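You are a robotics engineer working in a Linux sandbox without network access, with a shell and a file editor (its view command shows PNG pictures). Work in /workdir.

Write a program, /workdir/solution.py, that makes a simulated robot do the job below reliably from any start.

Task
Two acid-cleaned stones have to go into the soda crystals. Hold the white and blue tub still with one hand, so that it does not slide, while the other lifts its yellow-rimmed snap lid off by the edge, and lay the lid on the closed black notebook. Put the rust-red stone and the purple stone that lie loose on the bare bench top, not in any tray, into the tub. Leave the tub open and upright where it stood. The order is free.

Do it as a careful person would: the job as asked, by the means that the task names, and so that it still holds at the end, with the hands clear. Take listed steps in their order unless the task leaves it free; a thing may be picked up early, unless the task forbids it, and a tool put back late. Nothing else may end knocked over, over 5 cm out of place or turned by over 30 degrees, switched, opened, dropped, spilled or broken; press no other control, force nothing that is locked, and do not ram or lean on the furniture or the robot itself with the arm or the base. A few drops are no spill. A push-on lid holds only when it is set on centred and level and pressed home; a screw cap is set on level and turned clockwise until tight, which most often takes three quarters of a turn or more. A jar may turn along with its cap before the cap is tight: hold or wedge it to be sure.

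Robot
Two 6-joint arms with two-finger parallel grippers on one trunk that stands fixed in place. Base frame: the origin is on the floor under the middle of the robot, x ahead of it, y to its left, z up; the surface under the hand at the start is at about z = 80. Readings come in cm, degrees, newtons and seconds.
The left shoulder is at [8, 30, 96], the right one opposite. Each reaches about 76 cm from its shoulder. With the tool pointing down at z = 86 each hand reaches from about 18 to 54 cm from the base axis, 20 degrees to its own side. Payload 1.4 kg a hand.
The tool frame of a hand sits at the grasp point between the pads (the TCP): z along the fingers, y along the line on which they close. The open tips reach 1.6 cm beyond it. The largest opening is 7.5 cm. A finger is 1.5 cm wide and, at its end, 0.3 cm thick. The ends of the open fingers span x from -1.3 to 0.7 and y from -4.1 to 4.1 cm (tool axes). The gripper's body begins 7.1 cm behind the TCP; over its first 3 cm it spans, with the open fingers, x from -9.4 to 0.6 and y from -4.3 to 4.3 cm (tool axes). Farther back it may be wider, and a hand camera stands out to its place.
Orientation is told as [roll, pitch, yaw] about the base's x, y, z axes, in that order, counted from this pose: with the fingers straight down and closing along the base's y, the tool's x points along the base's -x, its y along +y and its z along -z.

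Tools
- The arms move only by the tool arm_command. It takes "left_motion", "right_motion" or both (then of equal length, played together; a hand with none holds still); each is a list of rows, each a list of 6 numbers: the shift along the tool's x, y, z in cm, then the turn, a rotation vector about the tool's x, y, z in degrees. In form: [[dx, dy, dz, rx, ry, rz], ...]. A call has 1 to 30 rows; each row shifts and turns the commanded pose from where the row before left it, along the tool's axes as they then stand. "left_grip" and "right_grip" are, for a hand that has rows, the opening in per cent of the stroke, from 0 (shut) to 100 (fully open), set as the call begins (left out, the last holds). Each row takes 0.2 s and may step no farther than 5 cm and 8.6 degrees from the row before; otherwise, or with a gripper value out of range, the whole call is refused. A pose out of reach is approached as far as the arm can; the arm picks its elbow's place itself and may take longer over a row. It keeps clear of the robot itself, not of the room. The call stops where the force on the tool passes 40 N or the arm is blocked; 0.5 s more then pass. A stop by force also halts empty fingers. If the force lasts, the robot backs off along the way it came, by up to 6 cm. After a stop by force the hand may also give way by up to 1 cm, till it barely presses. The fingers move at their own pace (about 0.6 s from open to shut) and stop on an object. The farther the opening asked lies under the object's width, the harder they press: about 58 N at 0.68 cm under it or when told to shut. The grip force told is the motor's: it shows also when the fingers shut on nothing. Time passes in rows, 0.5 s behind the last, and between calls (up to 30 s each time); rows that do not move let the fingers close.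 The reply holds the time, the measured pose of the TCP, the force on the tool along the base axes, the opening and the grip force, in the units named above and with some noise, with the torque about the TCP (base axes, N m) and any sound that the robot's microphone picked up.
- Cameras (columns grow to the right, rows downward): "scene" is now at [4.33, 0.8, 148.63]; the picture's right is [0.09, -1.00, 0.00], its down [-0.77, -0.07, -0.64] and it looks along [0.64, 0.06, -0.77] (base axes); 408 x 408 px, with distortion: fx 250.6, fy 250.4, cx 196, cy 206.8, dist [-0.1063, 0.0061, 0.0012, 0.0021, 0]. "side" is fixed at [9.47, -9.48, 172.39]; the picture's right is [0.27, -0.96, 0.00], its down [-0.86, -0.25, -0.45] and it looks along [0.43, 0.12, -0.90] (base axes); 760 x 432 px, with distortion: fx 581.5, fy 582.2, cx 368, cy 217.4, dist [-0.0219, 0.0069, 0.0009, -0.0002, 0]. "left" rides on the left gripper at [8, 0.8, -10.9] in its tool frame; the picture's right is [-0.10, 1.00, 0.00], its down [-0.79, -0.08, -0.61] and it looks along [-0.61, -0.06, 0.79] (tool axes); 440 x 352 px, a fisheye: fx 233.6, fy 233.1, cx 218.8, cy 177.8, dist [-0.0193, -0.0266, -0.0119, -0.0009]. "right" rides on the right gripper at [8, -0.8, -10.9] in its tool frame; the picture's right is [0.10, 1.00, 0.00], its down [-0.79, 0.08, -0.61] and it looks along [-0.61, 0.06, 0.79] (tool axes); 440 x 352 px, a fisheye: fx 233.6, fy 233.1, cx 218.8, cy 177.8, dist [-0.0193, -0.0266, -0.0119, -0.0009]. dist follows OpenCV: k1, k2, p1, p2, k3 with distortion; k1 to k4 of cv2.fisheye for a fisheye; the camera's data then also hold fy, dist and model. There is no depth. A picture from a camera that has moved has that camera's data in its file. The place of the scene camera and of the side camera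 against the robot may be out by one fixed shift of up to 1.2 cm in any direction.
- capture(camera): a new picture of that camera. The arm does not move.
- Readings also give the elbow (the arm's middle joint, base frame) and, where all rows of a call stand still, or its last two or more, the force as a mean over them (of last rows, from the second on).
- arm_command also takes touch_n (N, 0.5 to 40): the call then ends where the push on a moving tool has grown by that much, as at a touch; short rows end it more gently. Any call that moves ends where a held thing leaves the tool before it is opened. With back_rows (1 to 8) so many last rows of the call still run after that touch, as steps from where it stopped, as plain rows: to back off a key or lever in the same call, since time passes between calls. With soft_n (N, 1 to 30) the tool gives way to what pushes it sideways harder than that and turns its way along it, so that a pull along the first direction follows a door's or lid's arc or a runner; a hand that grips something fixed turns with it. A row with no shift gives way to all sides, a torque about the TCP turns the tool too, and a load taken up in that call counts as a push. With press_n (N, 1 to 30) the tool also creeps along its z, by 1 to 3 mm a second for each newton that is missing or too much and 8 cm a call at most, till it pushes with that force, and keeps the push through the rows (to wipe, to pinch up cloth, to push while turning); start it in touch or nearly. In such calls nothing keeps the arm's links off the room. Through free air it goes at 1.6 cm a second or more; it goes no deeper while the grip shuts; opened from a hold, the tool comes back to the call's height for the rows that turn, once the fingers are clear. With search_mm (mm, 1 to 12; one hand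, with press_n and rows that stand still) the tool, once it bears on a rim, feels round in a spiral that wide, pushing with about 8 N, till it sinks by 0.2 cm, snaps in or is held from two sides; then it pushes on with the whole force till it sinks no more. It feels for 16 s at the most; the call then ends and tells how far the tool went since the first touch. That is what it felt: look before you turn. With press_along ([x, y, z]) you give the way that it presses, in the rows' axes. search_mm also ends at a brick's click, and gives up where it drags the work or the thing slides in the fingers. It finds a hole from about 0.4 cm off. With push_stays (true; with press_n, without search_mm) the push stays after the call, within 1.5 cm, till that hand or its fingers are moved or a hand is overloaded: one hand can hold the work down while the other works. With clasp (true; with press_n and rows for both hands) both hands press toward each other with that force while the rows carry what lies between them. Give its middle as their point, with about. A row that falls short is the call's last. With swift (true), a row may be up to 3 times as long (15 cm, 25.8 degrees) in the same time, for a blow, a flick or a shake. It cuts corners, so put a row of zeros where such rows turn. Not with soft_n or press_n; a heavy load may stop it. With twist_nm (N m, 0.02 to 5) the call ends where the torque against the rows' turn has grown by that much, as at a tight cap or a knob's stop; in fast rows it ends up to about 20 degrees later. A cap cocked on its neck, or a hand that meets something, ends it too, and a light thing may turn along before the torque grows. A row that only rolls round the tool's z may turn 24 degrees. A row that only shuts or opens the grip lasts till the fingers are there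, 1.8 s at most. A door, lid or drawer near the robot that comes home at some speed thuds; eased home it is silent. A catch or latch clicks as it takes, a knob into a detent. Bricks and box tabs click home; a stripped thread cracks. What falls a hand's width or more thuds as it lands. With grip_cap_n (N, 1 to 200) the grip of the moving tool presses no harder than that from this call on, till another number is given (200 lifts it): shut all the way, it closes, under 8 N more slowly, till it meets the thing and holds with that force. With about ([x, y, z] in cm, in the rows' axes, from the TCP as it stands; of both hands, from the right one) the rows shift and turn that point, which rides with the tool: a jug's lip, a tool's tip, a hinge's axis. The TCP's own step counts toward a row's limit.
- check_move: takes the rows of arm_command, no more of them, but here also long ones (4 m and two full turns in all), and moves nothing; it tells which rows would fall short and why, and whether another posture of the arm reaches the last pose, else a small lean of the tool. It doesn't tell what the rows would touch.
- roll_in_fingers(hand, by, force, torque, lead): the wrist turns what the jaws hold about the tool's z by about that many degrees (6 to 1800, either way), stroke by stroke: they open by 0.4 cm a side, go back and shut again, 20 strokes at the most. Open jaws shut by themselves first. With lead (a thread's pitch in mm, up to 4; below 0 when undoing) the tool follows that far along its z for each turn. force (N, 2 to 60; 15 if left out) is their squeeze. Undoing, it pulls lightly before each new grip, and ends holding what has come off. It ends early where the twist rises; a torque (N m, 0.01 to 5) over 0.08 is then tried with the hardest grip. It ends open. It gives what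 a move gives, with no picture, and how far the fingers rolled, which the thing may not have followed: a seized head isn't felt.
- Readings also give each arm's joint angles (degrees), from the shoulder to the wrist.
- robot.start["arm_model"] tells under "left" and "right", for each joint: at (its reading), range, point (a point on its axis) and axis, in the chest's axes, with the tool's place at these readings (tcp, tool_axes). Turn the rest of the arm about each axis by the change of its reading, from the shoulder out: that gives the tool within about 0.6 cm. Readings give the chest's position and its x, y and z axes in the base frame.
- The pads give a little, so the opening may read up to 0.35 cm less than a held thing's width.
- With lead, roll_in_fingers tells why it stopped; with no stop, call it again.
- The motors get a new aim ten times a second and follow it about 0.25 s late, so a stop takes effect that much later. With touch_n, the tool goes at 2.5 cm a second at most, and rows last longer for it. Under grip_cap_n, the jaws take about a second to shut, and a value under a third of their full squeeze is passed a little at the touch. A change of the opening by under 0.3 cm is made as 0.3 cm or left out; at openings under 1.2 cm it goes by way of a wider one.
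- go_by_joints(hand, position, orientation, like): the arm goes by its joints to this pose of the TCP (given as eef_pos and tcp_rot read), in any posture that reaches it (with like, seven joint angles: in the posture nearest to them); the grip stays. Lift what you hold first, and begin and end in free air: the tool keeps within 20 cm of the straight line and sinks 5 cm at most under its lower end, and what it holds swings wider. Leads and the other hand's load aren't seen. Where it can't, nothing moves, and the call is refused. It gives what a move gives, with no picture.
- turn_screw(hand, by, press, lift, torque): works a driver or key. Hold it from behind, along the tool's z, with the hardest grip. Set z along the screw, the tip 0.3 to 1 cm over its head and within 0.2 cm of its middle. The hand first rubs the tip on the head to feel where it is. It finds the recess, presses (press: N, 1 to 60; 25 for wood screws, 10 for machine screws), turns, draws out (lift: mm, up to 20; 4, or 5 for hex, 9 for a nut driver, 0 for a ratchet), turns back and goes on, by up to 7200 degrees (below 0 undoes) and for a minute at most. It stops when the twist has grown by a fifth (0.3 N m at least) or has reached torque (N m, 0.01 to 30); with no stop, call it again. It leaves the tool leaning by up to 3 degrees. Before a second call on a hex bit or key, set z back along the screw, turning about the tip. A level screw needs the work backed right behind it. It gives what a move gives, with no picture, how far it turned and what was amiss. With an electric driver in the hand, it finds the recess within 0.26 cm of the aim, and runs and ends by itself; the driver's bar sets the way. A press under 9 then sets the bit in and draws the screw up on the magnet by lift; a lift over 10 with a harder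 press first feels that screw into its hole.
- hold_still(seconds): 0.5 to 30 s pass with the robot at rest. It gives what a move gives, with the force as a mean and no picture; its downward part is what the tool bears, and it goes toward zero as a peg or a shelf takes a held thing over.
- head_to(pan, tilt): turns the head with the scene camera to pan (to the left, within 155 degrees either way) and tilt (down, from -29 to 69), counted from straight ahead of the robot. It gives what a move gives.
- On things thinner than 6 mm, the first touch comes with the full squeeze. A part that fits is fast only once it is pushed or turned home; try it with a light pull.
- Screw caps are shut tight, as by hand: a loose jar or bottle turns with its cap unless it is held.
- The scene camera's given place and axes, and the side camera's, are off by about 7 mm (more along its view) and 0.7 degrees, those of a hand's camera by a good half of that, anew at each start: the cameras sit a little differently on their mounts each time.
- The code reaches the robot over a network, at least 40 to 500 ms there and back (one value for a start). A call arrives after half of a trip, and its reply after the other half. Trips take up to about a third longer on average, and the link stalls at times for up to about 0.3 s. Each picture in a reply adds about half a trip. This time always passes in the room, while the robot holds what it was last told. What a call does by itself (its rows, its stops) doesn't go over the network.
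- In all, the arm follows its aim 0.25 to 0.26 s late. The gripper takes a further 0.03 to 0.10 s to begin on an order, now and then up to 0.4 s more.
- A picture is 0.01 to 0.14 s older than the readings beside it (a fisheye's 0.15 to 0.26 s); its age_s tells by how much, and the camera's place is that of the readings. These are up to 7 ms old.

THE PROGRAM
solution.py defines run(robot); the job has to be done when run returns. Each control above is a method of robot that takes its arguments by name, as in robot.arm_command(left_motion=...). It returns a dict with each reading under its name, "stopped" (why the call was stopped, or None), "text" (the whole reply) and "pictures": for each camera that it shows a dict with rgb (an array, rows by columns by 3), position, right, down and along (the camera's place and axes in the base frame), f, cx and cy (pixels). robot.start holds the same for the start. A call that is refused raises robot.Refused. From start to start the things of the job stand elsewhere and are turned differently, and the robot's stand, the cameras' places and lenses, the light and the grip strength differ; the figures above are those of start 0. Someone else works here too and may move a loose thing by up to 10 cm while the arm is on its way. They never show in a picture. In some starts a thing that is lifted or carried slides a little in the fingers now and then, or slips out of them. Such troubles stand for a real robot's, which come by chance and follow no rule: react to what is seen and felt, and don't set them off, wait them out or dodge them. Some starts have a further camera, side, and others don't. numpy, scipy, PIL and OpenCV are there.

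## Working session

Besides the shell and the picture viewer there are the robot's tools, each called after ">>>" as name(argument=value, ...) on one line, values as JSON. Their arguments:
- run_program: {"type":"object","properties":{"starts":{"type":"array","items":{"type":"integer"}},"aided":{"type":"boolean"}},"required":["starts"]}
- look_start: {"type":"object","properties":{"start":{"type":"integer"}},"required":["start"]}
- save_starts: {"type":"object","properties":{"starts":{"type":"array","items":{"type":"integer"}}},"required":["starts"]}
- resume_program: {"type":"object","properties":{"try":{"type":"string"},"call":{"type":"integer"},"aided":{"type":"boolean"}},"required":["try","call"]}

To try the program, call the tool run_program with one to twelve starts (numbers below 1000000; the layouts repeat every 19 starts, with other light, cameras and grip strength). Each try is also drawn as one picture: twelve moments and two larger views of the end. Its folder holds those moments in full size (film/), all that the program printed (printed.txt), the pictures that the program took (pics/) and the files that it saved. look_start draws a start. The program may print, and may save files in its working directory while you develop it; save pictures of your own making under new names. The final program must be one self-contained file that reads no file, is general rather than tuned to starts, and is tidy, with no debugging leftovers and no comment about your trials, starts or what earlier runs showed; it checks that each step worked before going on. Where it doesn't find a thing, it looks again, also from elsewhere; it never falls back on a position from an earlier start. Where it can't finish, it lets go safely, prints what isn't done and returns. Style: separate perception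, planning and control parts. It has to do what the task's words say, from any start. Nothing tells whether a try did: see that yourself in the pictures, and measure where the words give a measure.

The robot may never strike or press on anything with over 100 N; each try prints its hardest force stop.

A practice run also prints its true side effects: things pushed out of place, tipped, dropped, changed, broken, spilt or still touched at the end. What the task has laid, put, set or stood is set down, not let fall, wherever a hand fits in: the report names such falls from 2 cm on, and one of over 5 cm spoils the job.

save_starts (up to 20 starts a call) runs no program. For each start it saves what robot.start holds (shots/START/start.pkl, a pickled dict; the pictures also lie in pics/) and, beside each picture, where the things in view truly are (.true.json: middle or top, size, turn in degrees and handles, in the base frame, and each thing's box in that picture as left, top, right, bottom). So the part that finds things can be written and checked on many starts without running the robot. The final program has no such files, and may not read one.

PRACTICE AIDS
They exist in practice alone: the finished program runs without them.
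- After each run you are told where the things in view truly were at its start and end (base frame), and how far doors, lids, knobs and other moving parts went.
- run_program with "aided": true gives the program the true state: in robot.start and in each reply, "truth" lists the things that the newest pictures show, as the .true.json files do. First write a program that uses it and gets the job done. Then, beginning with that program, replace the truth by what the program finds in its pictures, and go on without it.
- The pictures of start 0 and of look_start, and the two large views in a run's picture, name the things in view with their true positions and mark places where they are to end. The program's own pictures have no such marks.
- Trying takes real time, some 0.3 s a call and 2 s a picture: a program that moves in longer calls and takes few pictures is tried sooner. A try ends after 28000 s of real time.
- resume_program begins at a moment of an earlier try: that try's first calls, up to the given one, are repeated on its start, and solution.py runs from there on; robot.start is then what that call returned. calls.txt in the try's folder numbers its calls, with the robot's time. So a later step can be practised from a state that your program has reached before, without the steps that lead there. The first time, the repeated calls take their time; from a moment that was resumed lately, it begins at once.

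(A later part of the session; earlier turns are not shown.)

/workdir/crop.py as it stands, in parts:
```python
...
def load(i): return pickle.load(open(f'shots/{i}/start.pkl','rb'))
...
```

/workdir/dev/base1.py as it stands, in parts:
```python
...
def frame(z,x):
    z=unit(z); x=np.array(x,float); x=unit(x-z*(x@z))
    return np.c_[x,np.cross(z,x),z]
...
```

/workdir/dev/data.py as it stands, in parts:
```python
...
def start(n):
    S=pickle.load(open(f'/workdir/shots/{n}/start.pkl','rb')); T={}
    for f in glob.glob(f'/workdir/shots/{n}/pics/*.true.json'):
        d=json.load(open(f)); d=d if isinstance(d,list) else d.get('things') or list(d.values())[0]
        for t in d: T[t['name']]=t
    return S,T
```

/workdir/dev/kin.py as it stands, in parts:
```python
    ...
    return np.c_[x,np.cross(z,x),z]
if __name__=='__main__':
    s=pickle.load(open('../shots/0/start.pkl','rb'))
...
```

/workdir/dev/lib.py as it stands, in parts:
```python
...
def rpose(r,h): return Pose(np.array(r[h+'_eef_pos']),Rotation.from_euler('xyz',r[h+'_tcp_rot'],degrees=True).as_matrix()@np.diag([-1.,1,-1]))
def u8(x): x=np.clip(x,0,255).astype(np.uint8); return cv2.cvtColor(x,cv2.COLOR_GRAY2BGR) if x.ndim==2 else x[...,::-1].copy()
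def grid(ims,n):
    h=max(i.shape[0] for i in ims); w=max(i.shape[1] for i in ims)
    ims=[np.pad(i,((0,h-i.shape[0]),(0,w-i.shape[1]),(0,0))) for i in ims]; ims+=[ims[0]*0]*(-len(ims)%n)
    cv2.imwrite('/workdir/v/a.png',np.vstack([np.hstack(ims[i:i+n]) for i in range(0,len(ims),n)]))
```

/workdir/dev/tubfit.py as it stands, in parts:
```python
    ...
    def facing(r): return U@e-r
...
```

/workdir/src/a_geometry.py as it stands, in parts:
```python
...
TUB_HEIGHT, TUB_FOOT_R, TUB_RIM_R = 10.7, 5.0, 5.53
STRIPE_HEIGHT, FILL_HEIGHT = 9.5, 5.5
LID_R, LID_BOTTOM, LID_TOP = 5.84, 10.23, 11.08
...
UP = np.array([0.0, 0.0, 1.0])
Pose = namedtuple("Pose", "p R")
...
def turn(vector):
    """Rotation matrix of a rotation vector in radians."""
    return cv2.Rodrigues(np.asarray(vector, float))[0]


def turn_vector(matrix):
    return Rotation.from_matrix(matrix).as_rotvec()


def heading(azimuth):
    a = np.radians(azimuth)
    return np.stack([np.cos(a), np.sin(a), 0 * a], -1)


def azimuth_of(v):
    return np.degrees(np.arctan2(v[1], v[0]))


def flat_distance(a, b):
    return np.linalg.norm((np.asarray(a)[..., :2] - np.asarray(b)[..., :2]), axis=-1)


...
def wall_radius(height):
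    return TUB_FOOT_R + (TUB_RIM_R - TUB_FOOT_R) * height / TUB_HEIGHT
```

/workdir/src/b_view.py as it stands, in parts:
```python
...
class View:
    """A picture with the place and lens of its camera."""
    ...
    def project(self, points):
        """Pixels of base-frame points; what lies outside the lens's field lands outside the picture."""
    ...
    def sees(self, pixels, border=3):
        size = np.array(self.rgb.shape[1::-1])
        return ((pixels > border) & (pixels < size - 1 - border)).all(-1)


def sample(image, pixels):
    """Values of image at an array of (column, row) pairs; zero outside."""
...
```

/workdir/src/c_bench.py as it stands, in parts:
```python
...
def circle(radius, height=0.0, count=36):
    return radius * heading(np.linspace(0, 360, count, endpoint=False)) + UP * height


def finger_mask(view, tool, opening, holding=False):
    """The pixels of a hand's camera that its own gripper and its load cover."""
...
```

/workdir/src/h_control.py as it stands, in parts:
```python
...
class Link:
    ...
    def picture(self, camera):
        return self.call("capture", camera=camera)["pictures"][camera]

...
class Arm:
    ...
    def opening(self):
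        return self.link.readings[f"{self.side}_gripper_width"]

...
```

```bash
cd /workdir && cat dev/lib.py dev/dbg.py dev/build.sh dev/t9.py dev/last.sh dev/sheet.py dev/x.py; ls runs; ls runs/029_start0 | head -30
```

```text
import glob,pickle,sys
for _f in sorted(glob.glob('/workdir/src/[a-z]_*.py')): exec(compile(open(_f).read(),_f,'exec'))
np.set_printoptions(precision=2,suppress=True,linewidth=200)
exec(open('/workdir/dev/data.py').read())
def cap(run,st,i): return pickle.load(open(f'/workdir/runs/{run}_start{st}/cap{i:03d}.pkl','rb'))
def rpose(r,h): return Pose(np.array(r[h+'_eef_pos']),Rotation.from_euler('xyz',r[h+'_tcp_rot'],degrees=True).as_matrix()@np.diag([-1.,1,-1]))
def u8(x): x=np.clip(x,0,255).astype(np.uint8); return cv2.cvtColor(x,cv2.COLOR_GRAY2BGR) if x.ndim==2 else x[...,::-1].copy()
def grid(ims,n):
    h=max(i.shape[0] for i in ims); w=max(i.shape[1] for i in ims)
    ims=[np.pad(i,((0,h-i.shape[0]),(0,w-i.shape[1]),(0,0))) for i in ims]; ims+=[ims[0]*0]*(-len(ims)%n)
    cv2.imwrite('/workdir/v/a.png',np.vstack([np.hstack(ims[i:i+n]) for i in range(0,len(ims),n)]))

# ---- development only
import pickle as _pk
np.set_printoptions(precision=2,suppress=True,linewidth=200)
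_LOG=[]; TRUTH={}
_call=Link.call
def _logged(self,control,**a):
    r=_call(self,control,**a)
    for t in r.get('truth') or []: TRUTH[t['name']]=t
    if control=='capture':
        _LOG.append(dict(cam=a['camera'],pic=r['pictures'][a['camera']],r={k:v for k,v in self.readings.items() if k!='pictures'},truth=r.get('truth')))
        _pk.dump(_LOG[-1],open(f'cap{len(_LOG)-1:03d}.pkl','wb'))
    if r.get('stopped'): print('  STOP',r['stopped'][:150])
    for l in r['text'].splitlines():
        if l.startswith('heard') or 'short' in l: print('  ',l[:200])
    return r
Link.call=_logged
def D(*a):
    T=TRUTH.get('soda crystals tub'); L=TRUTH.get('lid')
    print(f'[{len(_LOG)-1}]',*[f'{x:.2f}' if isinstance(x,float) else x for x in a],*(['| T',T['centre'],T['tilt'],'L',L['centre'],L['tilt']] if T and L else []))
#!/bin/bash
# build.sh [extra file]: dev build with logging
cd /workdir; cat src/[a-z]_*.py dev/dbg.py $1 > solution.py; python3 -m py_compile solution.py
exec(open('lib.py').read())
ims=[]
def rep(tag,top,T):
    s=tag; ss=find_stones(top); im=u8(top.rgb*1.5*(.4+.6*top.usable[...,None])); im[...,1]=np.maximum(im[...,1],top.stony*200)
    for x in ss:
        n=min(['field-found jasper','field-found fluorite'],key=lambda k:flat_distance(T[k]['centre'],x.place)); d=flat_distance(T[n]['centre'],x.place)
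        s+=f" | {n[12].upper() if d<4 else np.round(x.place[:2])} s{x.score:.2f} {np.array(x.kind)}".replace('  ',' ').replace('0.','.')
        u=(x.place-top.points[0,0])/top.cell; cv2.circle(im,(int(u[1]),int(u[0])),int(3.5/top.cell),(255,255,255) if d<4 else (0,0,255))
    print(s); ims.append(cv2.resize(im[::-1,::-1],(320,190)))
for n in range(19):
    S,T=start(n); v=View(S['pictures']['scene'])
    L=find_lid(v,91); rep(f"{n}",work_area(v,81.4,tub_mask(v,L-UP*11)),T)
for st in (2,4,6,16):
  S,T=start(st)
  for i,n in ((4,'field-found fluorite'),(6,'field-found jasper')):
    C=cap('032',st,i); v=View(C['pic']); h=C['cam']
    rep(f'{st}{h}',TopView(v,81.4,T[n]['centre'],(12,15),.15,finger_mask(v,rpose(C['r'],h),7.5)),T)
grid(ims,5)
#!/bin/bash
# last.sh run n : sheet of last n pictures
cd /workdir; R=$(ls -d runs/$1*); A=()
for f in $(ls $R/pics/*.png | grep -v /000_ | grep -E "${4:-.}" | tail -$2); do case $f in *side*) A+=("$f:${CROP:-100,40,540,392}");; *) A+=("$f");; esac; done
python3 dev/sheet.py v/a.png ${COLS:-3} ${3:-1.2} "${A[@]}"
import sys,cv2,numpy as np,glob
# sheet.py out cols scale files...
out,cols,sc=sys.argv[1],int(sys.argv[2]),float(sys.argv[3]); ims=[]
for f in sys.argv[4:]:
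    crop=None
    if ':' in f: f,c=f.split(':'); crop=list(map(int,c.split(',')))
    im=cv2.imread(f)
    if crop: im=im[crop[1]:crop[3],crop[0]:crop[2]]
    im=cv2.resize(im,None,fx=sc,fy=sc,interpolation=cv2.INTER_CUBIC if sc>1 else cv2.INTER_AREA)
    cv2.putText(im,f.split('/')[-1][:-4],(4,14),0,.5,(0,255,0),1); ims.append(im)
H=max(i.shape[0] for i in ims);W=max(i.shape[1] for i in ims)
S=np.zeros((H*-(-len(ims)//cols),W*cols,3),np.uint8)
for k,i in enumerate(ims): S[k//cols*H:k//cols*H+i.shape[0],k%cols*W:k%cols*W+i.shape[1]]=i
cv2.imwrite(out,S)
def run(robot):
    link=Link(robot); arms=[Arm(link,s) for s in ('left','right')]
    for a in arms:
        a.shift(UP*9); a.swing(ready_pose(a.side)); D(a.pose.p,a.joints); a.look()
    link.call('head_to',pan=5,tilt=52); link.picture('scene')
    for a,n in zip(arms[::-1],('field-found fluorite','field-found jasper')):
        c=np.array(TRUTH.get(n,TRUTH['field-found fluorite'])['centre']); base=a.kinematics.points[0]; az=azimuth_of(c-base)
        if flat_distance(c,TRUTH['lid']['centre'])<20 and a.side=='left' or flat_distance(c,base)>68: a=arms[1]; base=a.kinematics.points[0]; az=azimuth_of(c-base)
        for dip in (70,60,50,40):
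            R=aim(az,dip); P=Pose(c+UP*14-heading(az)*5,R)
            if a.kinematics.solve(P) is not None: break
        a.swing(P); a.look(); a.shift(-UP*4+R[:,1]*(-4 if a.side=='right' else 4)); a.look(); a.shift(UP*4); a.swing(ready_pose(a.side))
002_start0
003_start0
004_start0
005_start0
006_start0
007_start0
008_start0
009_start0
010_start0
011_start0
012_start0
013_start0
014_start0
015_start0
016_start0
017_start0
018_start0
019_start0
020_start0
021_start0
022_start0
023_start0
024_start0
025_start0
026_start0
027_start0
028_start0
029_start0
030_start0
031_start0
032_start16
032_start2
032_start4
032_start6
calls.txt
film
film.png
log.pkl
pics
printed.txt
solution.py
```

```bash
cd /workdir && cat shots/0/pics/000_scene.true.json | head -c 3000; echo; for r in 026 027 028 029; do ls runs/${r}_start0/*.py 2>/dev/null; done; cat runs/026_start0/printed.txt | cut -c1-260 | head -50
```

```text
{"time_s": 0.0, "things": [{"name": "soda crystals tub", "centre": [44.2, 16.5, 85.4], "size": [11.0, 11.0, 10.7], "yaw": 25.0, "tilt": 0, "foot_top_z": [80.0, 90.7], "box": [142, 231, 176, 257]}, {"name": "field-found jasper", "centre": [51.2, 4.4, 81.4], "size": [4.8, 3.5, 2.8], "yaw": -169.0, "tilt": 0, "foot_top_z": [80.0, 82.8], "box": [196, 220, 206, 234]}, {"name": "field-found fluorite", "centre": [54.9, -4.7, 81.4], "size": [4.2, 3.6, 2.8], "yaw": 132.0, "tilt": 0, "foot_top_z": [80.0, 82.8], "box": [222, 215, 234, 225]}, {"name": "lid", "centre": [44.2, 16.5, 90.6], "size": [11.8, 11.8, 1.0], "yaw": 25.0, "tilt": 0, "foot_top_z": [90.1, 91.1], "box": [136, 208, 177, 243]}, {"name": "notebook", "centre": [47.0, 40.0, 80.6], "size": [15.5, 21.0, 1.3], "yaw": -90.0, "tilt": 0, "foot_top_z": [80.0, 81.3], "box": [61, 204, 121, 261]}, {"name": "microfibre cloth", "centre":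 [48.1, -50.1, 80.3], "corners": [[63.6, -66.3, 80.3], [63.8, -34.0, 80.5], [31.5, -33.1, 80.3], [31.3, -65.5, 80.4]], "top_z": 80.6, "own_corners": [[31.5, -33.1, 80.3], [31.3, -65.5, 80.4], [63.6, -66.3, 80.3], [63.8, -34.0, 80.5]], "lies_open": 1.0, "box": [308, 207, 399, 299]}, {"name": "nail brush", "centre": [66.0, -36.0, 81.7], "size": [9.5, 3.6, 3.4], "yaw": -80.0, "tilt": 0, "foot_top_z": [80.0, 83.4], "box": [302, 194, 329, 207]}, {"name": "green stilbite note", "centre": [66.2, 33.4, 80.8], "corners": [[70.4, 33.3, 80.8], [66.1, 36.9, 80.8], [63.4, 34.8, 80.8], [65.4, 30.0, 80.8]], "top_z": 80.8, "own_corners": [[64.0, 36.4, 80.8], [63.9, 30.6, 80.8], [69.1, 31.7, 80.8], [68.8, 35.5, 80.8]], "lies_open": 1.0}, {"name": "peach stilbite on basalt", "centre": [66.8, 33.2, 82.0], "size": [3.4, 6.7, 2.4], "yaw": -90.0, "tilt": 0, "foot_top_z": [80.8, 83.2], "box": [123, 178, 134, 185]}, {"name": "green bismuth note", "centre": [67.4, 27.0, 80.8], "corners": [[70.3, 26.0, 80.8], [67.8, 30.5, 80.9], [63.3, 26.7, 80.9], [67.8, 23.6, 80.8]], "top_z": 80.9, "own_corners": [[65.1, 29.3, 80.9], [64.6, 25.1, 80.8], [69.8, 24.3, 80.8], [69.6, 29.8, 80.8]], "lies_open": 1.0}, {"name": "bismuth crystal", "centre": [67.2, 25.6, 81.6], "size": [2.3, 3.0, 1.5], "yaw": -90.0, "tilt": 0, "foot_top_z": [80.8, 82.4]}, {"name": "red agate geode", "centre": [66.5, 40.5, 81.9], "size": [5.1, 5.3, 2.1], "yaw": -90.0, "tilt": 0, "foot_top_z": [80.8, 82.9], "box": [105, 179, 117, 185]}, {"name": "big amethyst cluster", "centre": [66.2, 17.7, 82.9], "size": [8.9, 6.0, 4.2], "yaw": -90.0, "tilt": 0, "foot_top_z": [80.8, 85.0], "box": [156, 180, 178, 188]}, {"name": "alabaster slab", "centre": [70.9, 27.0, 81.4], "size": [5.1, 2.7, 1.2], "yaw": -90.0, "tilt": 1, "foot_top_z": [80.8, 82.0], "box":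 [140, 177, 153, 183]}, {"name": "long dark amethyst", "centre": [70.5, 20.9, 82.4], "size": [8.5, 6.8, 3.2], "yaw": -90.0, "tilt": 0, "foot_top_z": [80.8, 84.0], "box": [150, 172, 169, 187]}, {"name": "blue agate slice", "centre": [71.4, 36.5, 81.1], "size": [4.9, 6.4, 0.5], "yaw": -90.0, "tilt": 0, "f
runs/026_start0/solution.py
runs/027_start0/solution.py
runs/028_start0/solution.py
runs/029_start0/solution.py
  look right : foot [44.76 17.58 81.96] tilt [ 2.99 -3.63] good 98/124 tcp in tub [-0.66 -5.71  7.09] r=5.75 az 90.8 dip 28.7
  right : foot [44.8  17.59 81.86] tilt [ 2.72 -3.41] 95/123 tcp [ 0.31 -5.53  9.02] r=5.54 az 89.7 dip 22.1 T ([44.3, 16.8, 85.4], 0) (90.6, 0)
  right : foot [44.7  17.7  81.83] tilt [ 2.82 -3.33] 92/123 tcp [ 0.23 -5.44  9.16] r=5.44 az 90.0 dip 21.8 T ([44.3, 16.8, 85.4], 0) (90.6, 0)
  look left : foot [44.8  16.09 79.19] tilt [-0.48  0.69] good 128/144 tcp in tub [-5.01  7.37 10.65] r=8.91 az -62.5 dip 20.6
  left : foot [45.2  16.09 79.25] tilt [-0.42  0.73] 130/142 tcp [-0.44  9.48  9.49] r=9.49 az -57.8 dip 7.9 | phi 92 gap 2.26 h 9.31 | phi 90 gap 2.33 h 9.89 lead 4.9 T ([44.3, 16.8, 85.4], 0) (90.6, 0)
  left : foot [45.16 15.94 79.18] tilt [-0.33  0.78] 138/140 tcp [-0.5   8.38  9.49] r=8.39 az -58.1 dip 7.3 | phi 93 gap 1.16 h 9.33 | phi 90 gap 1.23 h 9.90 lead 5.2 T ([44.3, 16.8, 85.4], 0) (90.6, 0)
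  left : foot [45.18 15.9  79.19] tilt [-0.27  0.76] 137/141 tcp [-0.41  7.59  9.17] r=7.60 az -58.1 dip 7.9 | phi 92 gap 0.39 h 8.99 | phi 89 gap 0.46 h 9.57 lead 5.0 T ([44.3, 16.7, 85.4], 0) (90.6, 0)
start t=61.3 | l [44.89, 23.54, 88.33] [-80.8, 29.2, 36.3] F[1.09, 1.77, 1.34] w0.06 g0.0 | r [44.41, 11.82, 90.71] [-11.3, -70.7, 100.7] F[2.22, 1.59, -0.35] w7.5 g0.0  
P4 t=64.1 | l [44.78, 23.23, 88.29] [-80.6, 29.7, 36.1] F[0.55, 1.42, -0.21] w0.06 g0.1 | r [43.92, 12.25, 90.87] [-11.4, -71.4, 101.7] F[1.94, -1.04, -1.29] w7.5 g0.0  
  left : foot [45.23 15.6  79.17] tilt [-0.29  0.71] 135/140 tcp [-0.56  7.58  9.15] r=7.60 az -58.5 dip 8.0 | phi 94 gap 0.38 h 8.98 | phi 91 gap 0.44 h 9.55 lead 4.1 T ([44.4, 16.5, 85.4], 0) (90.6, 0)
P9 t=68.0 | l [44.72, 23.11, 88.31] [-80.7, 29.8, 35.8] F[0.96, 7.23, 0.09] w0.06 g0.1 | r [43.82, 12.42, 90.89] [-11.8, -71.6, 102.3] F[1.68, -5.17, -0.59] w7.5 g0.2  
  left : foot [45.13 15.49 79.21] tilt [-0.35  0.7 ] 137/142 tcp [-0.53  7.57  9.14] r=7.59 az -58.7 dip 8.0 | phi 94 gap 0.37 h 8.98 | phi 90 gap 0.43 h 9.55 lead 4.2 T ([44.3, 16.5, 85.4], 0) (90.6, 0)
P15 t=71.9 | l [44.62, 22.96, 88.31] [-80.8, 30.3, 35.4] F[0.65, 12.9, 0.01] w0.06 g0.0 | r [43.66, 12.55, 90.93] [-12.1, -71.8, 102.9] F[1.26, -11.36, -0.22] w7.5 g0.2  
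  left : foot [45.02 15.35 79.24] tilt [-0.38  0.59] 135/140 tcp [-0.49  7.55  9.12] r=7.56 az -59.2 dip 8.0 | phi 93 gap 0.35 h 8.96 | phi 90 gap 0.41 h 9.53 lead 4.4 T ([44.2, 16.4, 85.4], 0) (90.6, 0)
```

View /workdir/start0/pics/000_side.png

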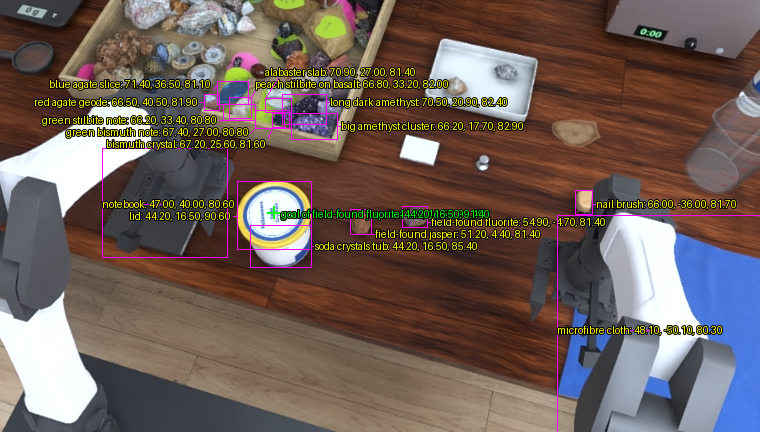

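```bash
cd /workdir && for r in 026 027 028 029; do echo "== $r"; sed -n '/^def run/,$p' runs/${r}_start0/solution.py; done; cat dev/data.py; cut -c1-250 runs/027_start0/printed.txt | head -30
```

```text
== 026
def run(robot):
    b=Bot(robot)
    b.shift('right',-heading(90)*1.5); b.shift('right',UP*2.6)
    F=look(b,'right',np.array([44.4,17.8,81.9]),span=0)
    for r in (5.6,5.2):
        servo(b,'right',F,-heading(90)*r+UP*8.8,aim(90,22)); F=look2(b,'right',F)
    G=look(b,'left',np.array([44.68,15.9,79.14]),span=0)
    for r in (7.5,6.3,5.8):
        p,R=thumb_pose(92,-58,8,5,r,9.1,0.)
        servo(b,'left',G,p,R,grip=2); G=look2(b,'left',G)
    b.show('start')
    L,Rr=Spring(b,'left'),Spring(b,'right'); d=heading(92)
    for P in (4,9,15):
        both(b,L.rows(-d*P),Rr.rows(d*P-UP*P*.1)); b.show(f'P{P}'); G=look2(b,'left',G)
== 027
def run(robot):
    b=Bot(robot)
    G=dict(c=np.array([45.02,15.35,79.24]),a=np.radians([-.38,.59])); G['A']=tilt(G['a'])
    w0=.06
    for w in (.5,.9,1.25,1.6,1.95):
        R=b.pose('left')[1]; s=np.sign(R[2,1])
        b.send('left',[[0,s*(w-w0)/4,0,0,0,0]]*2+[Z]*3,grip=w/7.5*100); w0=w
        b.show(f'w{w}'); pop='pop' in b.r['text']; G=look2(b,'left',G)
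        if pop: break
== 028
def run(robot):
    b=Bot(robot)
    G=dict(c=np.array([44.93,15.28,79.24]),a=np.radians([-.41,.72])); G['A']=tilt(G['a'])
    L,Rr=Spring(b,'left'),Spring(b,'right'); d=heading(92)
    L.rows(-d*15); Rr.rows(d*15-UP*1.5)
    both(b,L.rows(-d*5),Rr.rows(d*5)); b.show('P5')
    both(b,L.rows(d*2),Rr.rows(d*1)); b.show('P0'); G=look2(b,'left',G)
    b.shift('left',d*2.); G=look2(b,'left',G); tr(b,'back')
    for r in (7.,6.1,5.8):
        p,R=pinch_pose(110,-65,12,r,9.6,2.4)
        servo(b,'left',G,p,R,grip=2.4/7.5*100); G=look2(b,'left',G)
    b.send('left',[Z]*5,grip=0); b.show('shut'); G1=look2(b,'left',G); tr(b,'shut')
    b.shift('left',UP*2,step=.5); b.send('left',[Z]*2); b.show('up'); tr(b,'up','left')
    b.shift('left',UP*3+heading(110)*3,step=.5); b.send('left',[Z]*2); b.show('up'); tr(b,'up','left'); tr(b,'up')
== 029
def run(robot):
    b=Bot(robot)
    R=aim(-45,30,-90); p=np.array([47,40,81.3-.8])-heading(-45)*6.5
    b.go('left',p+UP*14,R); b.show('above'); tr(b,'','left')
    b.line('left',p+UP*7.5,R); b.send('left',[Z]);b.show('low'); tr(b,'','left')
    b.line('left',p+UP*5.,R,step=.7); b.send('left',[Z]);b.show('low'); tr(b,'','left')
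    b.send('left',[Z]*4,grip=30); b.show('open'); tr(b,'','left')
    b.shift('left',-UP*6,step=.4,touch_n=4); b.show('touch'); tr(b,'','left')
    b.shift('left',UP*.6,step=.4); b.shift('left',-heading(-45)*3,step=.5); b.show('back'); tr(b,'','left')
    b.shift('left',UP*10-heading(-45)*2); tr(b,'')
    b.shift('right',heading(-90)*8+UP*5)
    b.go('left',np.array([44,24,100.]),aim(-45,75),grip=100); b.send('left',[Z]); b.cap('left'); b.cap('scene'); b.cap('side')
    print(b.truth['soda crystals tub'])
import json,glob,pickle
def start(n):
    S=pickle.load(open(f'/workdir/shots/{n}/start.pkl','rb')); T={}
    for f in glob.glob(f'/workdir/shots/{n}/pics/*.true.json'):
        d=json.load(open(f)); d=d if isinstance(d,list) else d.get('things') or list(d.values())[0]
        for t in d: T[t['name']]=t
    return S,T
w0.5 t=75.4 | l [44.69, 22.94, 88.43] [-80.8, 29.9, 35.3] F[-0.2, 10.62, -0.99] w0.47 g0.1 | r [43.66, 12.5, 90.92] [-11.7, -71.7, 102.5] F[-0.31, -12.34, -0.87] w7.5 g0.0  
  left : foot [44.95 15.31 79.22] tilt [-0.45  0.71] 134/140 tcp [-0.37  7.56  9.27] r=7.57 az -59.2 dip 8.0 | phi 93 gap 0.33 h 8.93 | phi 88 gap 0.44 h 9.85 lead 4.2 T ([44.2, 16.4, 85.4], 0) (90.6, 0)
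w0.9 t=78.8 | l [44.76, 22.96, 88.59] [-81.1, 29.7, 35.2] F[-0.85, 10.92, -0.03] w0.93 g0.1 | r [43.65, 12.49, 90.91] [-11.6, -71.7, 102.4] F[0.31, -12.13, -0.72] w7.5 g0.3  
  left : foot [44.96 15.28 79.19] tilt [-0.47  0.73] 135/140 tcp [-0.32  7.61  9.46] r=7.61 az -59.1 dip 7.7 | phi 94 gap 0.34 h 8.92 | phi 87 gap 0.50 h 10.24 lead 4.1 T ([44.2, 16.4, 85.4], 0) (90.6, 0)
w1.25 t=82.3 | l [44.8, 22.97, 88.64] [-81.0, 30.1, 35.1] F[-0.96, 10.57, 0.0] w1.12 g0.0 | r [43.63, 12.48, 90.9] [-11.4, -71.7, 102.3] F[-0.03, -12.0, -0.6] w7.5 g0.3  
  left : foot [44.93 15.28 79.24] tilt [-0.41  0.72] 136/140 tcp [-0.25  7.62  9.45] r=7.63 az -59.3 dip 7.8 | phi 94 gap 0.35 h 8.83 | phi 85 gap 0.54 h 10.32 lead 4.2 T ([44.2, 16.4, 85.4], 0) (90.6, 0)
w1.6 t=85.7 | l [44.81, 22.92, 88.59] [-80.7, 30.2, 35.0] F[-0.6, 10.03, -2.08] w1.61 g0.1 | r [43.6, 12.46, 90.86] [-11.1, -71.7, 102.0] F[0.3, -11.45, -0.59] w7.5 g0.2  ['heard: pop']
  left : foot [44.77 15.39 79.64] tilt [-1.35 -1.81] 96/139 tcp [0.33 7.32 9.12] r=7.33 az -59.9 dip 10.1 | phi 89 gap 0.04 h 8.27 | phi 78 gap 0.37 h 10.12 lead 5.2 T ([44.1, 16.3, 85.4], 0) (91.0, 3)
```

```bash
cd /workdir && cat > dev/t10.py <<'E'
exec(open('/workdir/dev/lib.py').read())
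for n in range(19):
    S,T=start(n)
    g=lambda k:' '.join(f'{x:5.1f}' for x in T[k]['centre'][:2]) if k in T else '  -     -  '
    tub=np.array(T['soda crystals tub']['centre']); 
    near=sorted([(flat_distance(t['centre'],tub),k) for k,t in T.items() if k not in('lid','soda crystals tub','notebook','field-found jasper','field-found fluorite')])[:2]
    print(n,'tub',g('soda crystals tub'),'nb',g('notebook'),'J',g('field-found jasper'),'F',g('field-found fluorite'),'side' in S['pictures'],[(round(d),k[:14]) for d,k in near])
E
python3 dev/t10.py
```

```text
0 tub  44.2  16.5 nb  47.0  40.0 J  51.2   4.4 F  54.9  -4.7 True [(22, 'big amethyst c'), (25, 'bismuth crysta')]
1 tub  63.1  11.7 nb  57.0  40.0 J  53.4  -0.3 F  66.5 -15.5 True [(14, 'big amethyst c'), (20, 'bismuth crysta')]
2 tub  42.9  -0.4 nb  47.0  30.0 J  56.8 -21.0 F  57.6   2.6 True [(29, 'bismuth crysta'), (30, 'green bismuth ')]
3 tub  43.7  14.2 nb  52.0  35.0 J  49.1  -1.0 F  67.0  -2.7 True [(28, 'big amethyst c'), (29, 'bismuth crysta')]
4 tub  53.0  16.8 nb  47.0  35.0 J  43.3  -9.4 F  64.4  -7.5 True [(13, 'small bismuth '), (15, 'bismuth crysta')]
5 tub  50.1  11.1 nb  52.0  35.0 J  56.7  -3.5 F  64.0 -15.4 True [(21, 'big amethyst c'), (22, 'small bismuth ')]
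6 tub  64.0  15.7 nb  57.0  35.0 J  58.4   1.6 F  68.9 -12.8 True [(12, 'small bismuth '), (13, 'big amethyst c')]
7 tub  39.9   8.7 nb  47.0  40.0 J  39.1  -8.9 F  46.1  -4.0 True [(28, 'big amethyst c'), (32, 'bismuth crysta')]
8 tub  49.1   3.1 nb  52.0  35.0 J  47.5 -15.0 F  68.7 -11.7 True [(24, 'big amethyst c'), (27, 'small bismuth ')]
9 tub  45.1  21.9 nb  52.0  40.0 J  54.9   7.0 F  62.6 -11.4 True [(25, 'small bismuth '), (26, 'big amethyst c')]
10 tub  50.5  13.0 nb  52.0  30.0 J  55.6 -19.7 F  54.9  -7.2 True [(20, 'small bismuth '), (21, 'big amethyst c')]
11 tub  43.7  12.3 nb  52.0  40.0 J  48.4  -4.9 F  61.6   9.1 True [(28, 'big amethyst c'), (29, 'small bismuth ')]
12 tub  44.1  16.7 nb  47.0  35.0 J  37.5  -9.1 F  52.9  -5.7 True [(21, 'small bismuth '), (23, 'bismuth crysta')]
13 tub  46.9  -0.1 nb  52.0  35.0 J  58.6  -0.6 F  67.3  -2.0 True [(27, 'big amethyst c'), (31, 'small bismuth ')]
14 tub  43.0  12.3 nb  52.0  35.0 J  56.7 -13.6 F  55.1  -1.2 True [(28, 'big amethyst c'), (33, 'long dark amet')]
15 tub  55.7   6.6 nb  52.0  30.0 J  58.2  -5.6 F  62.9 -13.7 True [(17, 'small bismuth '), (20, 'green bismuth ')]
16 tub  43.9   0.2 nb  47.0  30.0 J  48.9 -12.2 F  62.3  -3.4 True [(26, 'small bismuth '), (28, 'bismuth crysta')]
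17 tub  42.3  13.0 nb  52.0  35.0 J  46.5 -10.2 F  64.1 -12.4 True [(29, 'big amethyst c'), (31, 'bismuth crysta')]
18 tub  56.3  14.1 nb  52.0  40.0 J  54.2   0.4 F  62.7  -3.9 True [(15, 'big amethyst c'), (18, 'small bismuth ')]
```

```bash
cd /workdir && ls runs/029_start0/pics runs/028_start0/pics | tr '\n' ' '; python3 - <<'E'
import pickle
L=pickle.load(open('/workdir/runs/029_start0/log.pkl','rb')); print(type(L),len(L)); print(L[-1].keys() if isinstance(L[-1],dict) else L[-1])
E
COLS=3 dev/last.sh 029 3 1.2
```

```text
runs/028_start0/pics: 099_left.json 099_left.png 104_left.json 104_left.png 107_left.json 107_left.png 108_side.json 108_side.png 112_left.json 112_left.png 115_left.json 115_left.png 119_left.json 119_left.png 122_left.json 122_left.png 123_side.json 123_side.png 127_left.json 127_left.png 131_left.json 131_left.png 132_side.json 132_side.png  runs/029_start0/pics: 134_side.json 134_side.png 137_left.json 137_left.png 141_left.json 141_left.png 144_left.json 144_left.png 147_left.json 147_left.png 149_left.json 149_left.png 153_left.json 153_left.png 155_side.json 155_side.png 161_left.json 161_left.png 162_scene.json 162_scene.png 163_side.json 163_side.png <class 'list'> 10
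dict_keys(['tag', 'cam', 'pic', 'r', 'truth'])
```

View /workdir/v/a.png

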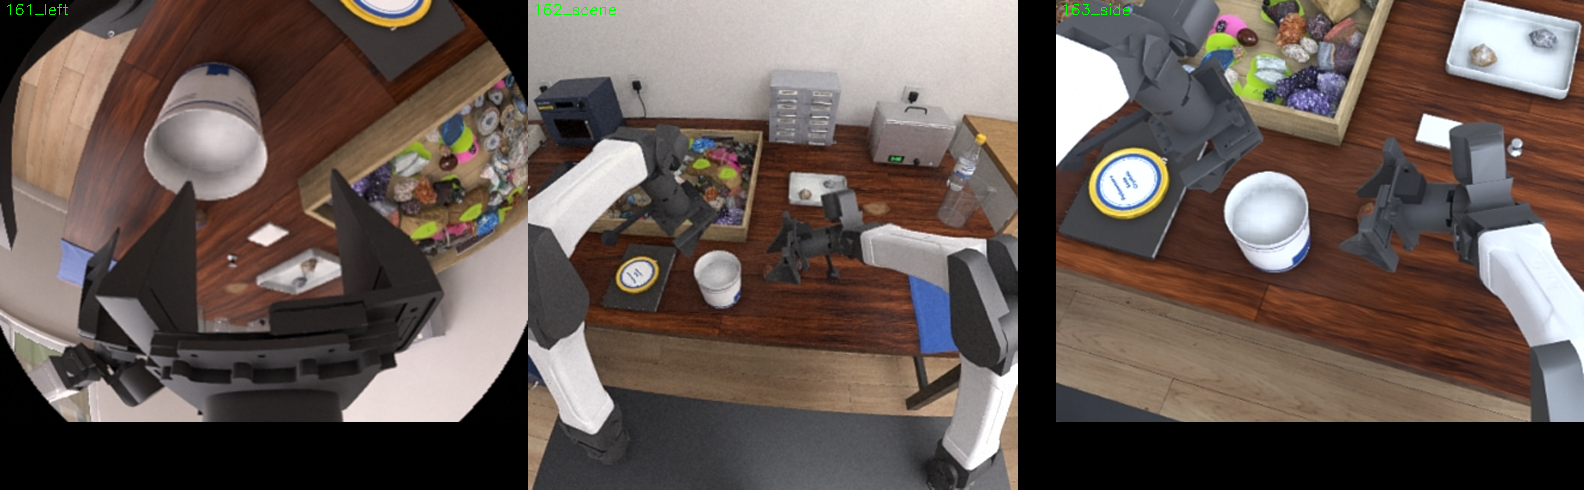

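```bash
cd /workdir && cat > src/d_tub.py <<'E'


Edges = namedtuple("Edges", "points along outward tone thin")
YELLOW, RED, BRIGHT, DARK = range(4)


def tub_edges(eye, state):
    """The edges of the "shut", "ajar" or "open" tub that are seen from eye, all in the tub's frame."""
    radial = circle(1.0, count=72)
    distance, parts = np.hypot(*eye[:2]), []

    def add(points, along, outward, tone, seen, thin=False, under_lid=False):
        if under_lid and state != "open" and eye[2] > LID_BOTTOM:
            share = (LID_BOTTOM - 0.25 - points[:, 2:]) / (eye[2] - points[:, 2:])
            seen = seen & (flat_distance(points + (eye - points) * share, np.zeros(2)) > LID_R)
        vectors = [np.broadcast_to(v, points.shape)[seen] for v in (points, along, outward)]
        parts.append(vectors + [np.full(seen.sum(), tone), np.full(seen.sum(), thin)])

    def ring(radius, height, outward, tone, facing=(-9, 9), **options):
        cosine = (radial @ eye - radius) / distance
        add(radial * radius + UP * height, np.cross(UP, radial), outward, tone,
            (cosine > facing[0]) & (cosine < facing[1]), **options)

    if state == "shut":
        ring(LID_R, LID_BOTTOM, -UP, YELLOW, (0.15, 9))
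        if eye[2] > LID_TOP:
            ring(LID_R - 0.04, LID_TOP, radial, YELLOW, (-9, 0))
        else:
            ring(LID_R - 0.04, LID_TOP, UP, YELLOW, (0.15, 9))
        if eye[2] - LID_TOP > 0.3 * distance:
            ring(4.88, 10.92, -radial, YELLOW)
            ring(4.26, 10.92, radial, RED)
    if state == "open":
        ring(TUB_RIM_R, TUB_HEIGHT, radial, BRIGHT, (-9, 0))
        ring(TUB_RIM_R - 0.08, TUB_HEIGHT, radial, DARK, (0.15, 9), thin=True)
    ring(wall_radius(STRIPE_HEIGHT), STRIPE_HEIGHT, UP, RED, (0.2, 9), thin=True, under_lid=True)
    ring(TUB_FOOT_R, 0.0, -UP, BRIGHT, (0.2, 9), under_lid=True)
    if wall_radius(eye[2]) < 0.9 * distance:
        heights = np.linspace(1, 8.5, 12)[:, None]
        for side in (-1, 1):
            out = heading(azimuth_of(eye) + side * np.degrees(np.arccos(wall_radius(eye[2]) / distance)))
            add(out * wall_radius(heights) + UP * heights, UP + 0.05 * out, out, BRIGHT, np.ones(12, bool), under_lid=True)
    return Edges(*(np.concatenate(column) for column in zip(*parts)))


class TubFinder:
    """Fits the tub's edges to one picture."""

    def __init__(self, view, state, hidden=None):
        self.view, self.state = view, state
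        red, green, blue = np.moveaxis(view.rgb, -1, 0)
        self.tones = np.stack([green - blue, red, blue, -green], -1)
        self.hidden = np.zeros(red.shape, np.float32) if hidden is None else hidden.astype(np.float32)

    def edges(self, tub):
        return tub_edges((self.view.p - tub.p) @ tub.R, self.state)

    def frames(self, tub, edges):
        """For each edge point its pixel, and the unit vectors along and across the edge there."""
        at, ahead, outside = (self.view.project(tub.p + (edges.points + 0.05 * step) @ tub.R.T)
                              for step in (0, edges.along, edges.outward))
        along = (ahead - at) / (np.linalg.norm(ahead - at, axis=1, keepdims=True) + 1e-9)
        across = along[:, ::-1] * [-1, 1]
        return at, along, across * np.sign(((outside - at) * across).sum(1, keepdims=True))

    def guesses(self, near, reach, count=4):
        """Upright tubs within reach of near whose outline matches best."""
        edges = self.edges(Pose(near, np.eye(3)))
        outline = ~edges.thin & (edges.tone != RED)
        at, _, across = self.frames(Pose(near, np.eye(3)), edges)
        width = 0.4 * self.view.focal[0] / np.linalg.norm(near - self.view.p)
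        tones = cv2.GaussianBlur(self.tones, (0, 0), 0.7 * width)
        steps = np.arange(-reach, reach + 0.1, 0.6)
        feet = near + np.stack(np.meshgrid(steps, steps, [-2.0, 0.0, 2.0]), -1).reshape(-1, 3)
        pixels = self.view.project(feet[:, None] + edges.points[outline][::2])
        inner, outer = (sample(tones, pixels + side * width * across[outline][::2]) for side in (-1, 1))
        contrast = np.take_along_axis(inner - outer, edges.tone[outline][None, ::2, None], -1)[..., 0]
        usable = self.view.sees(pixels, width + 2) & (sample(self.hidden, pixels) < 0.1)
        score = (np.clip(contrast, -20, 40) * usable).mean(1)
        for _ in range(count):
            foot = feet[score.argmax()]
            score[np.linalg.norm(feet - foot, axis=1) < 2.5] = -99
            yield Pose(foot, np.eye(3))

    def match(self, tub, width):
        """Model points, the edge pixels found within width of them, their normals, and how many were sought."""
        edges = self.edges(tub)
        at, along, across = self.frames(tub, edges)
        steps = np.arange(-width - 2, width + 2.1, 0.5)
        lines = at[:, None] + steps[:, None] * across[:, None]
        profile = np.mean([sample(self.tones, lines + side * along[:, None]) for side in (-1, 0, 1)], axis=0)
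        profile = np.take_along_axis(profile, edges.tone[:, None, None], -1)[..., 0]
        before, middle, after = profile[:, :-8], profile[:, 4:-4], profile[:, 8:]
        groove = np.where(np.minimum(before, after) > middle, (before + after) / 2, np.minimum(before, after)) - middle
        strength = np.where(edges.thin[:, None], groove, profile[:, 2:-6] - profile[:, 6:-2])
        best = np.clip(strength.argmax(1), 1, strength.shape[1] - 2)
        a, b, c = (strength[np.arange(len(best)), best + k] for k in (-1, 0, 1))
        offset = steps[best + 4] + 0.5 * np.clip(0.5 * (a - c) / np.minimum(a - 2 * b + c, -1e-6), -1, 1)
        found = at + offset[:, None] * across
        sought = self.view.sees(at) & (sample(self.hidden, at) < 0.1)
        good = sought & (b > 7) & (b >= a) & (b >= c) & self.view.sees(found) & (sample(self.hidden, found) < 0.1)
        return edges.points[good], found[good], across[good], max(sought.sum(), 0.6 * len(at))

    def fit(self, guess, free):
        """The tub's pose next to guess, and the share of its edges that agree. Of x, y, z and two tilts, the first free ones vary."""
        values = np.r_[guess.p, turn_vector(guess.R)[:2]]

        def pose(some):
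            every = np.r_[some, values[free:]]
            return Pose(every[:3], turn(np.r_[every[3:], 0]))

        def misses(some):
            tub = pose(some)
            return np.r_[((self.view.project(tub.p + points @ tub.R.T) - found) * across).sum(1), 5 * some[3:]]

        some = values[:free]
        for width in (8, 5, 3, 2, 2):
            points, found, across, sought = self.match(pose(some), width)
            if len(points) < 15:
                return guess, 0.0
            some = least_squares(misses, some, loss="cauchy", f_scale=max(0.5, width / 4), max_nfev=25).x
        return pose(some), (abs(misses(some)[:len(points)]) < 1).sum() / sought

    def best(self, guesses, free=5):
        """The best of the fits that start from guesses, tipped a little each way if need be; None if none is good."""
        tub, share = max((self.fit(guess, free) for guess in guesses), key=lambda fit: fit[1])
        for axis in heading(np.arange(0, 360, 90) if free == 5 else []):
            if share < 0.85:
                R = turn(0.06 * axis) @ tub.R
                tipped = Pose(tub.p + 9 * (tub.R - R)[:, 2], R)
                tub, share = max((tub, share), self.fit(tipped, free), key=lambda fit: fit[1])
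        self.share = share
        return tub if share > 0.5 and tub.R[2, 2] > np.cos(np.radians(10)) else None

    def search(self, near, reach, free=5):
        return self.best(self.guesses(near, reach), free)
E
cat > dev/t11.py <<'E'
exec(open('/workdir/dev/lib.py').read())
import time
def draw(f,tub,sc=1):
    im=u8(f.view.rgb*(1-.3*f.hidden[...,None])); im=cv2.resize(im,None,fx=sc,fy=sc)
    if tub is None: return im
    P,E,_,_=f.match(tub,2)
    for p in f.view.project(tub.p+f.edges(tub).points@tub.R.T): cv2.circle(im,tuple(int(round(a)) for a in (p+.5)*sc-.5),1,(0,0,255),-1)
    for p in E: cv2.circle(im,tuple(int(round(a)) for a in (p+.5)*sc-.5),1,(0,255,0),-1)
    return im
if __name__=='__main__':
  ims=[]; rng=np.random.default_rng(0)
  for run,idx,state in (('026',[0,2,3,6,9],'shut'),('028',[0,1,3,5],'ajar'),('029',[7,8],'open')):
    L=pickle.load(open(f'/workdir/runs/{run}_start0/log.pkl','rb'))
    for i in idx:
        C=L[i]; v=View(C['pic']); h=C['cam']
        m=finger_mask(v,rpose(C['r'],h),C['r'][h+'_gripper_width']) if h in('left','right') else None
        f=TubFinder(v,state,m); t=time.time()
        tub=f.search(np.array([44.2,16.5,80])+np.r_[rng.uniform(-3,3,2),0],6,5 if m is not None else 3)
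        print(run,i,h,state,tub and (tub.p,np.degrees(turn_vector(tub.R))),round(f.share,2),round(time.time()-t,2)); ims.append(draw(f,tub))
  grid(ims,4)
E
python3 dev/t11.py
```

```text
026 0 right shut (array([44.76, 17.58, 81.96]), array([ 2.97, -3.61,  0.  ])) 0.91 0.27
026 2 right shut (array([44.7 , 17.7 , 81.83]), array([ 2.9 , -3.26,  0.  ])) 0.85 0.13
026 3 left shut (array([44.8 , 16.09, 79.19]), array([-0.49,  0.69,  0.  ])) 1.0 0.14
026 6 left shut (array([45.18, 15.91, 79.19]), array([-0.28,  0.75,  0.  ])) 0.99 0.16
026 9 left shut (array([45.02, 15.35, 79.24]), array([-0.39,  0.59,  0.  ])) 0.99 0.13
028 0 left ajar (array([45.28, 15.74, 79.16]), array([-0.13,  0.79,  0.  ])) 1.0 0.16
028 1 left ajar (array([45.58, 15.14, 78.98]), array([-4.88, -2.27,  0.  ])) 0.74 0.22
028 3 left ajar (array([44.92, 15.39, 79.3 ]), array([-0.71,  0.58,  0.  ])) 0.94 0.11
028 5 left ajar (array([44.95, 15.48, 79.19]), array([-0.54,  0.69,  0.  ])) 1.0 0.1
029 7 left open (array([43.54, 16.73, 79.21]), array([0.5, 2.2, 0. ])) 0.84 0.24
029 8 scene open (array([45.43, 15.64, 79.81]), array([0., 0., 0.])) 0.81 0.08
```

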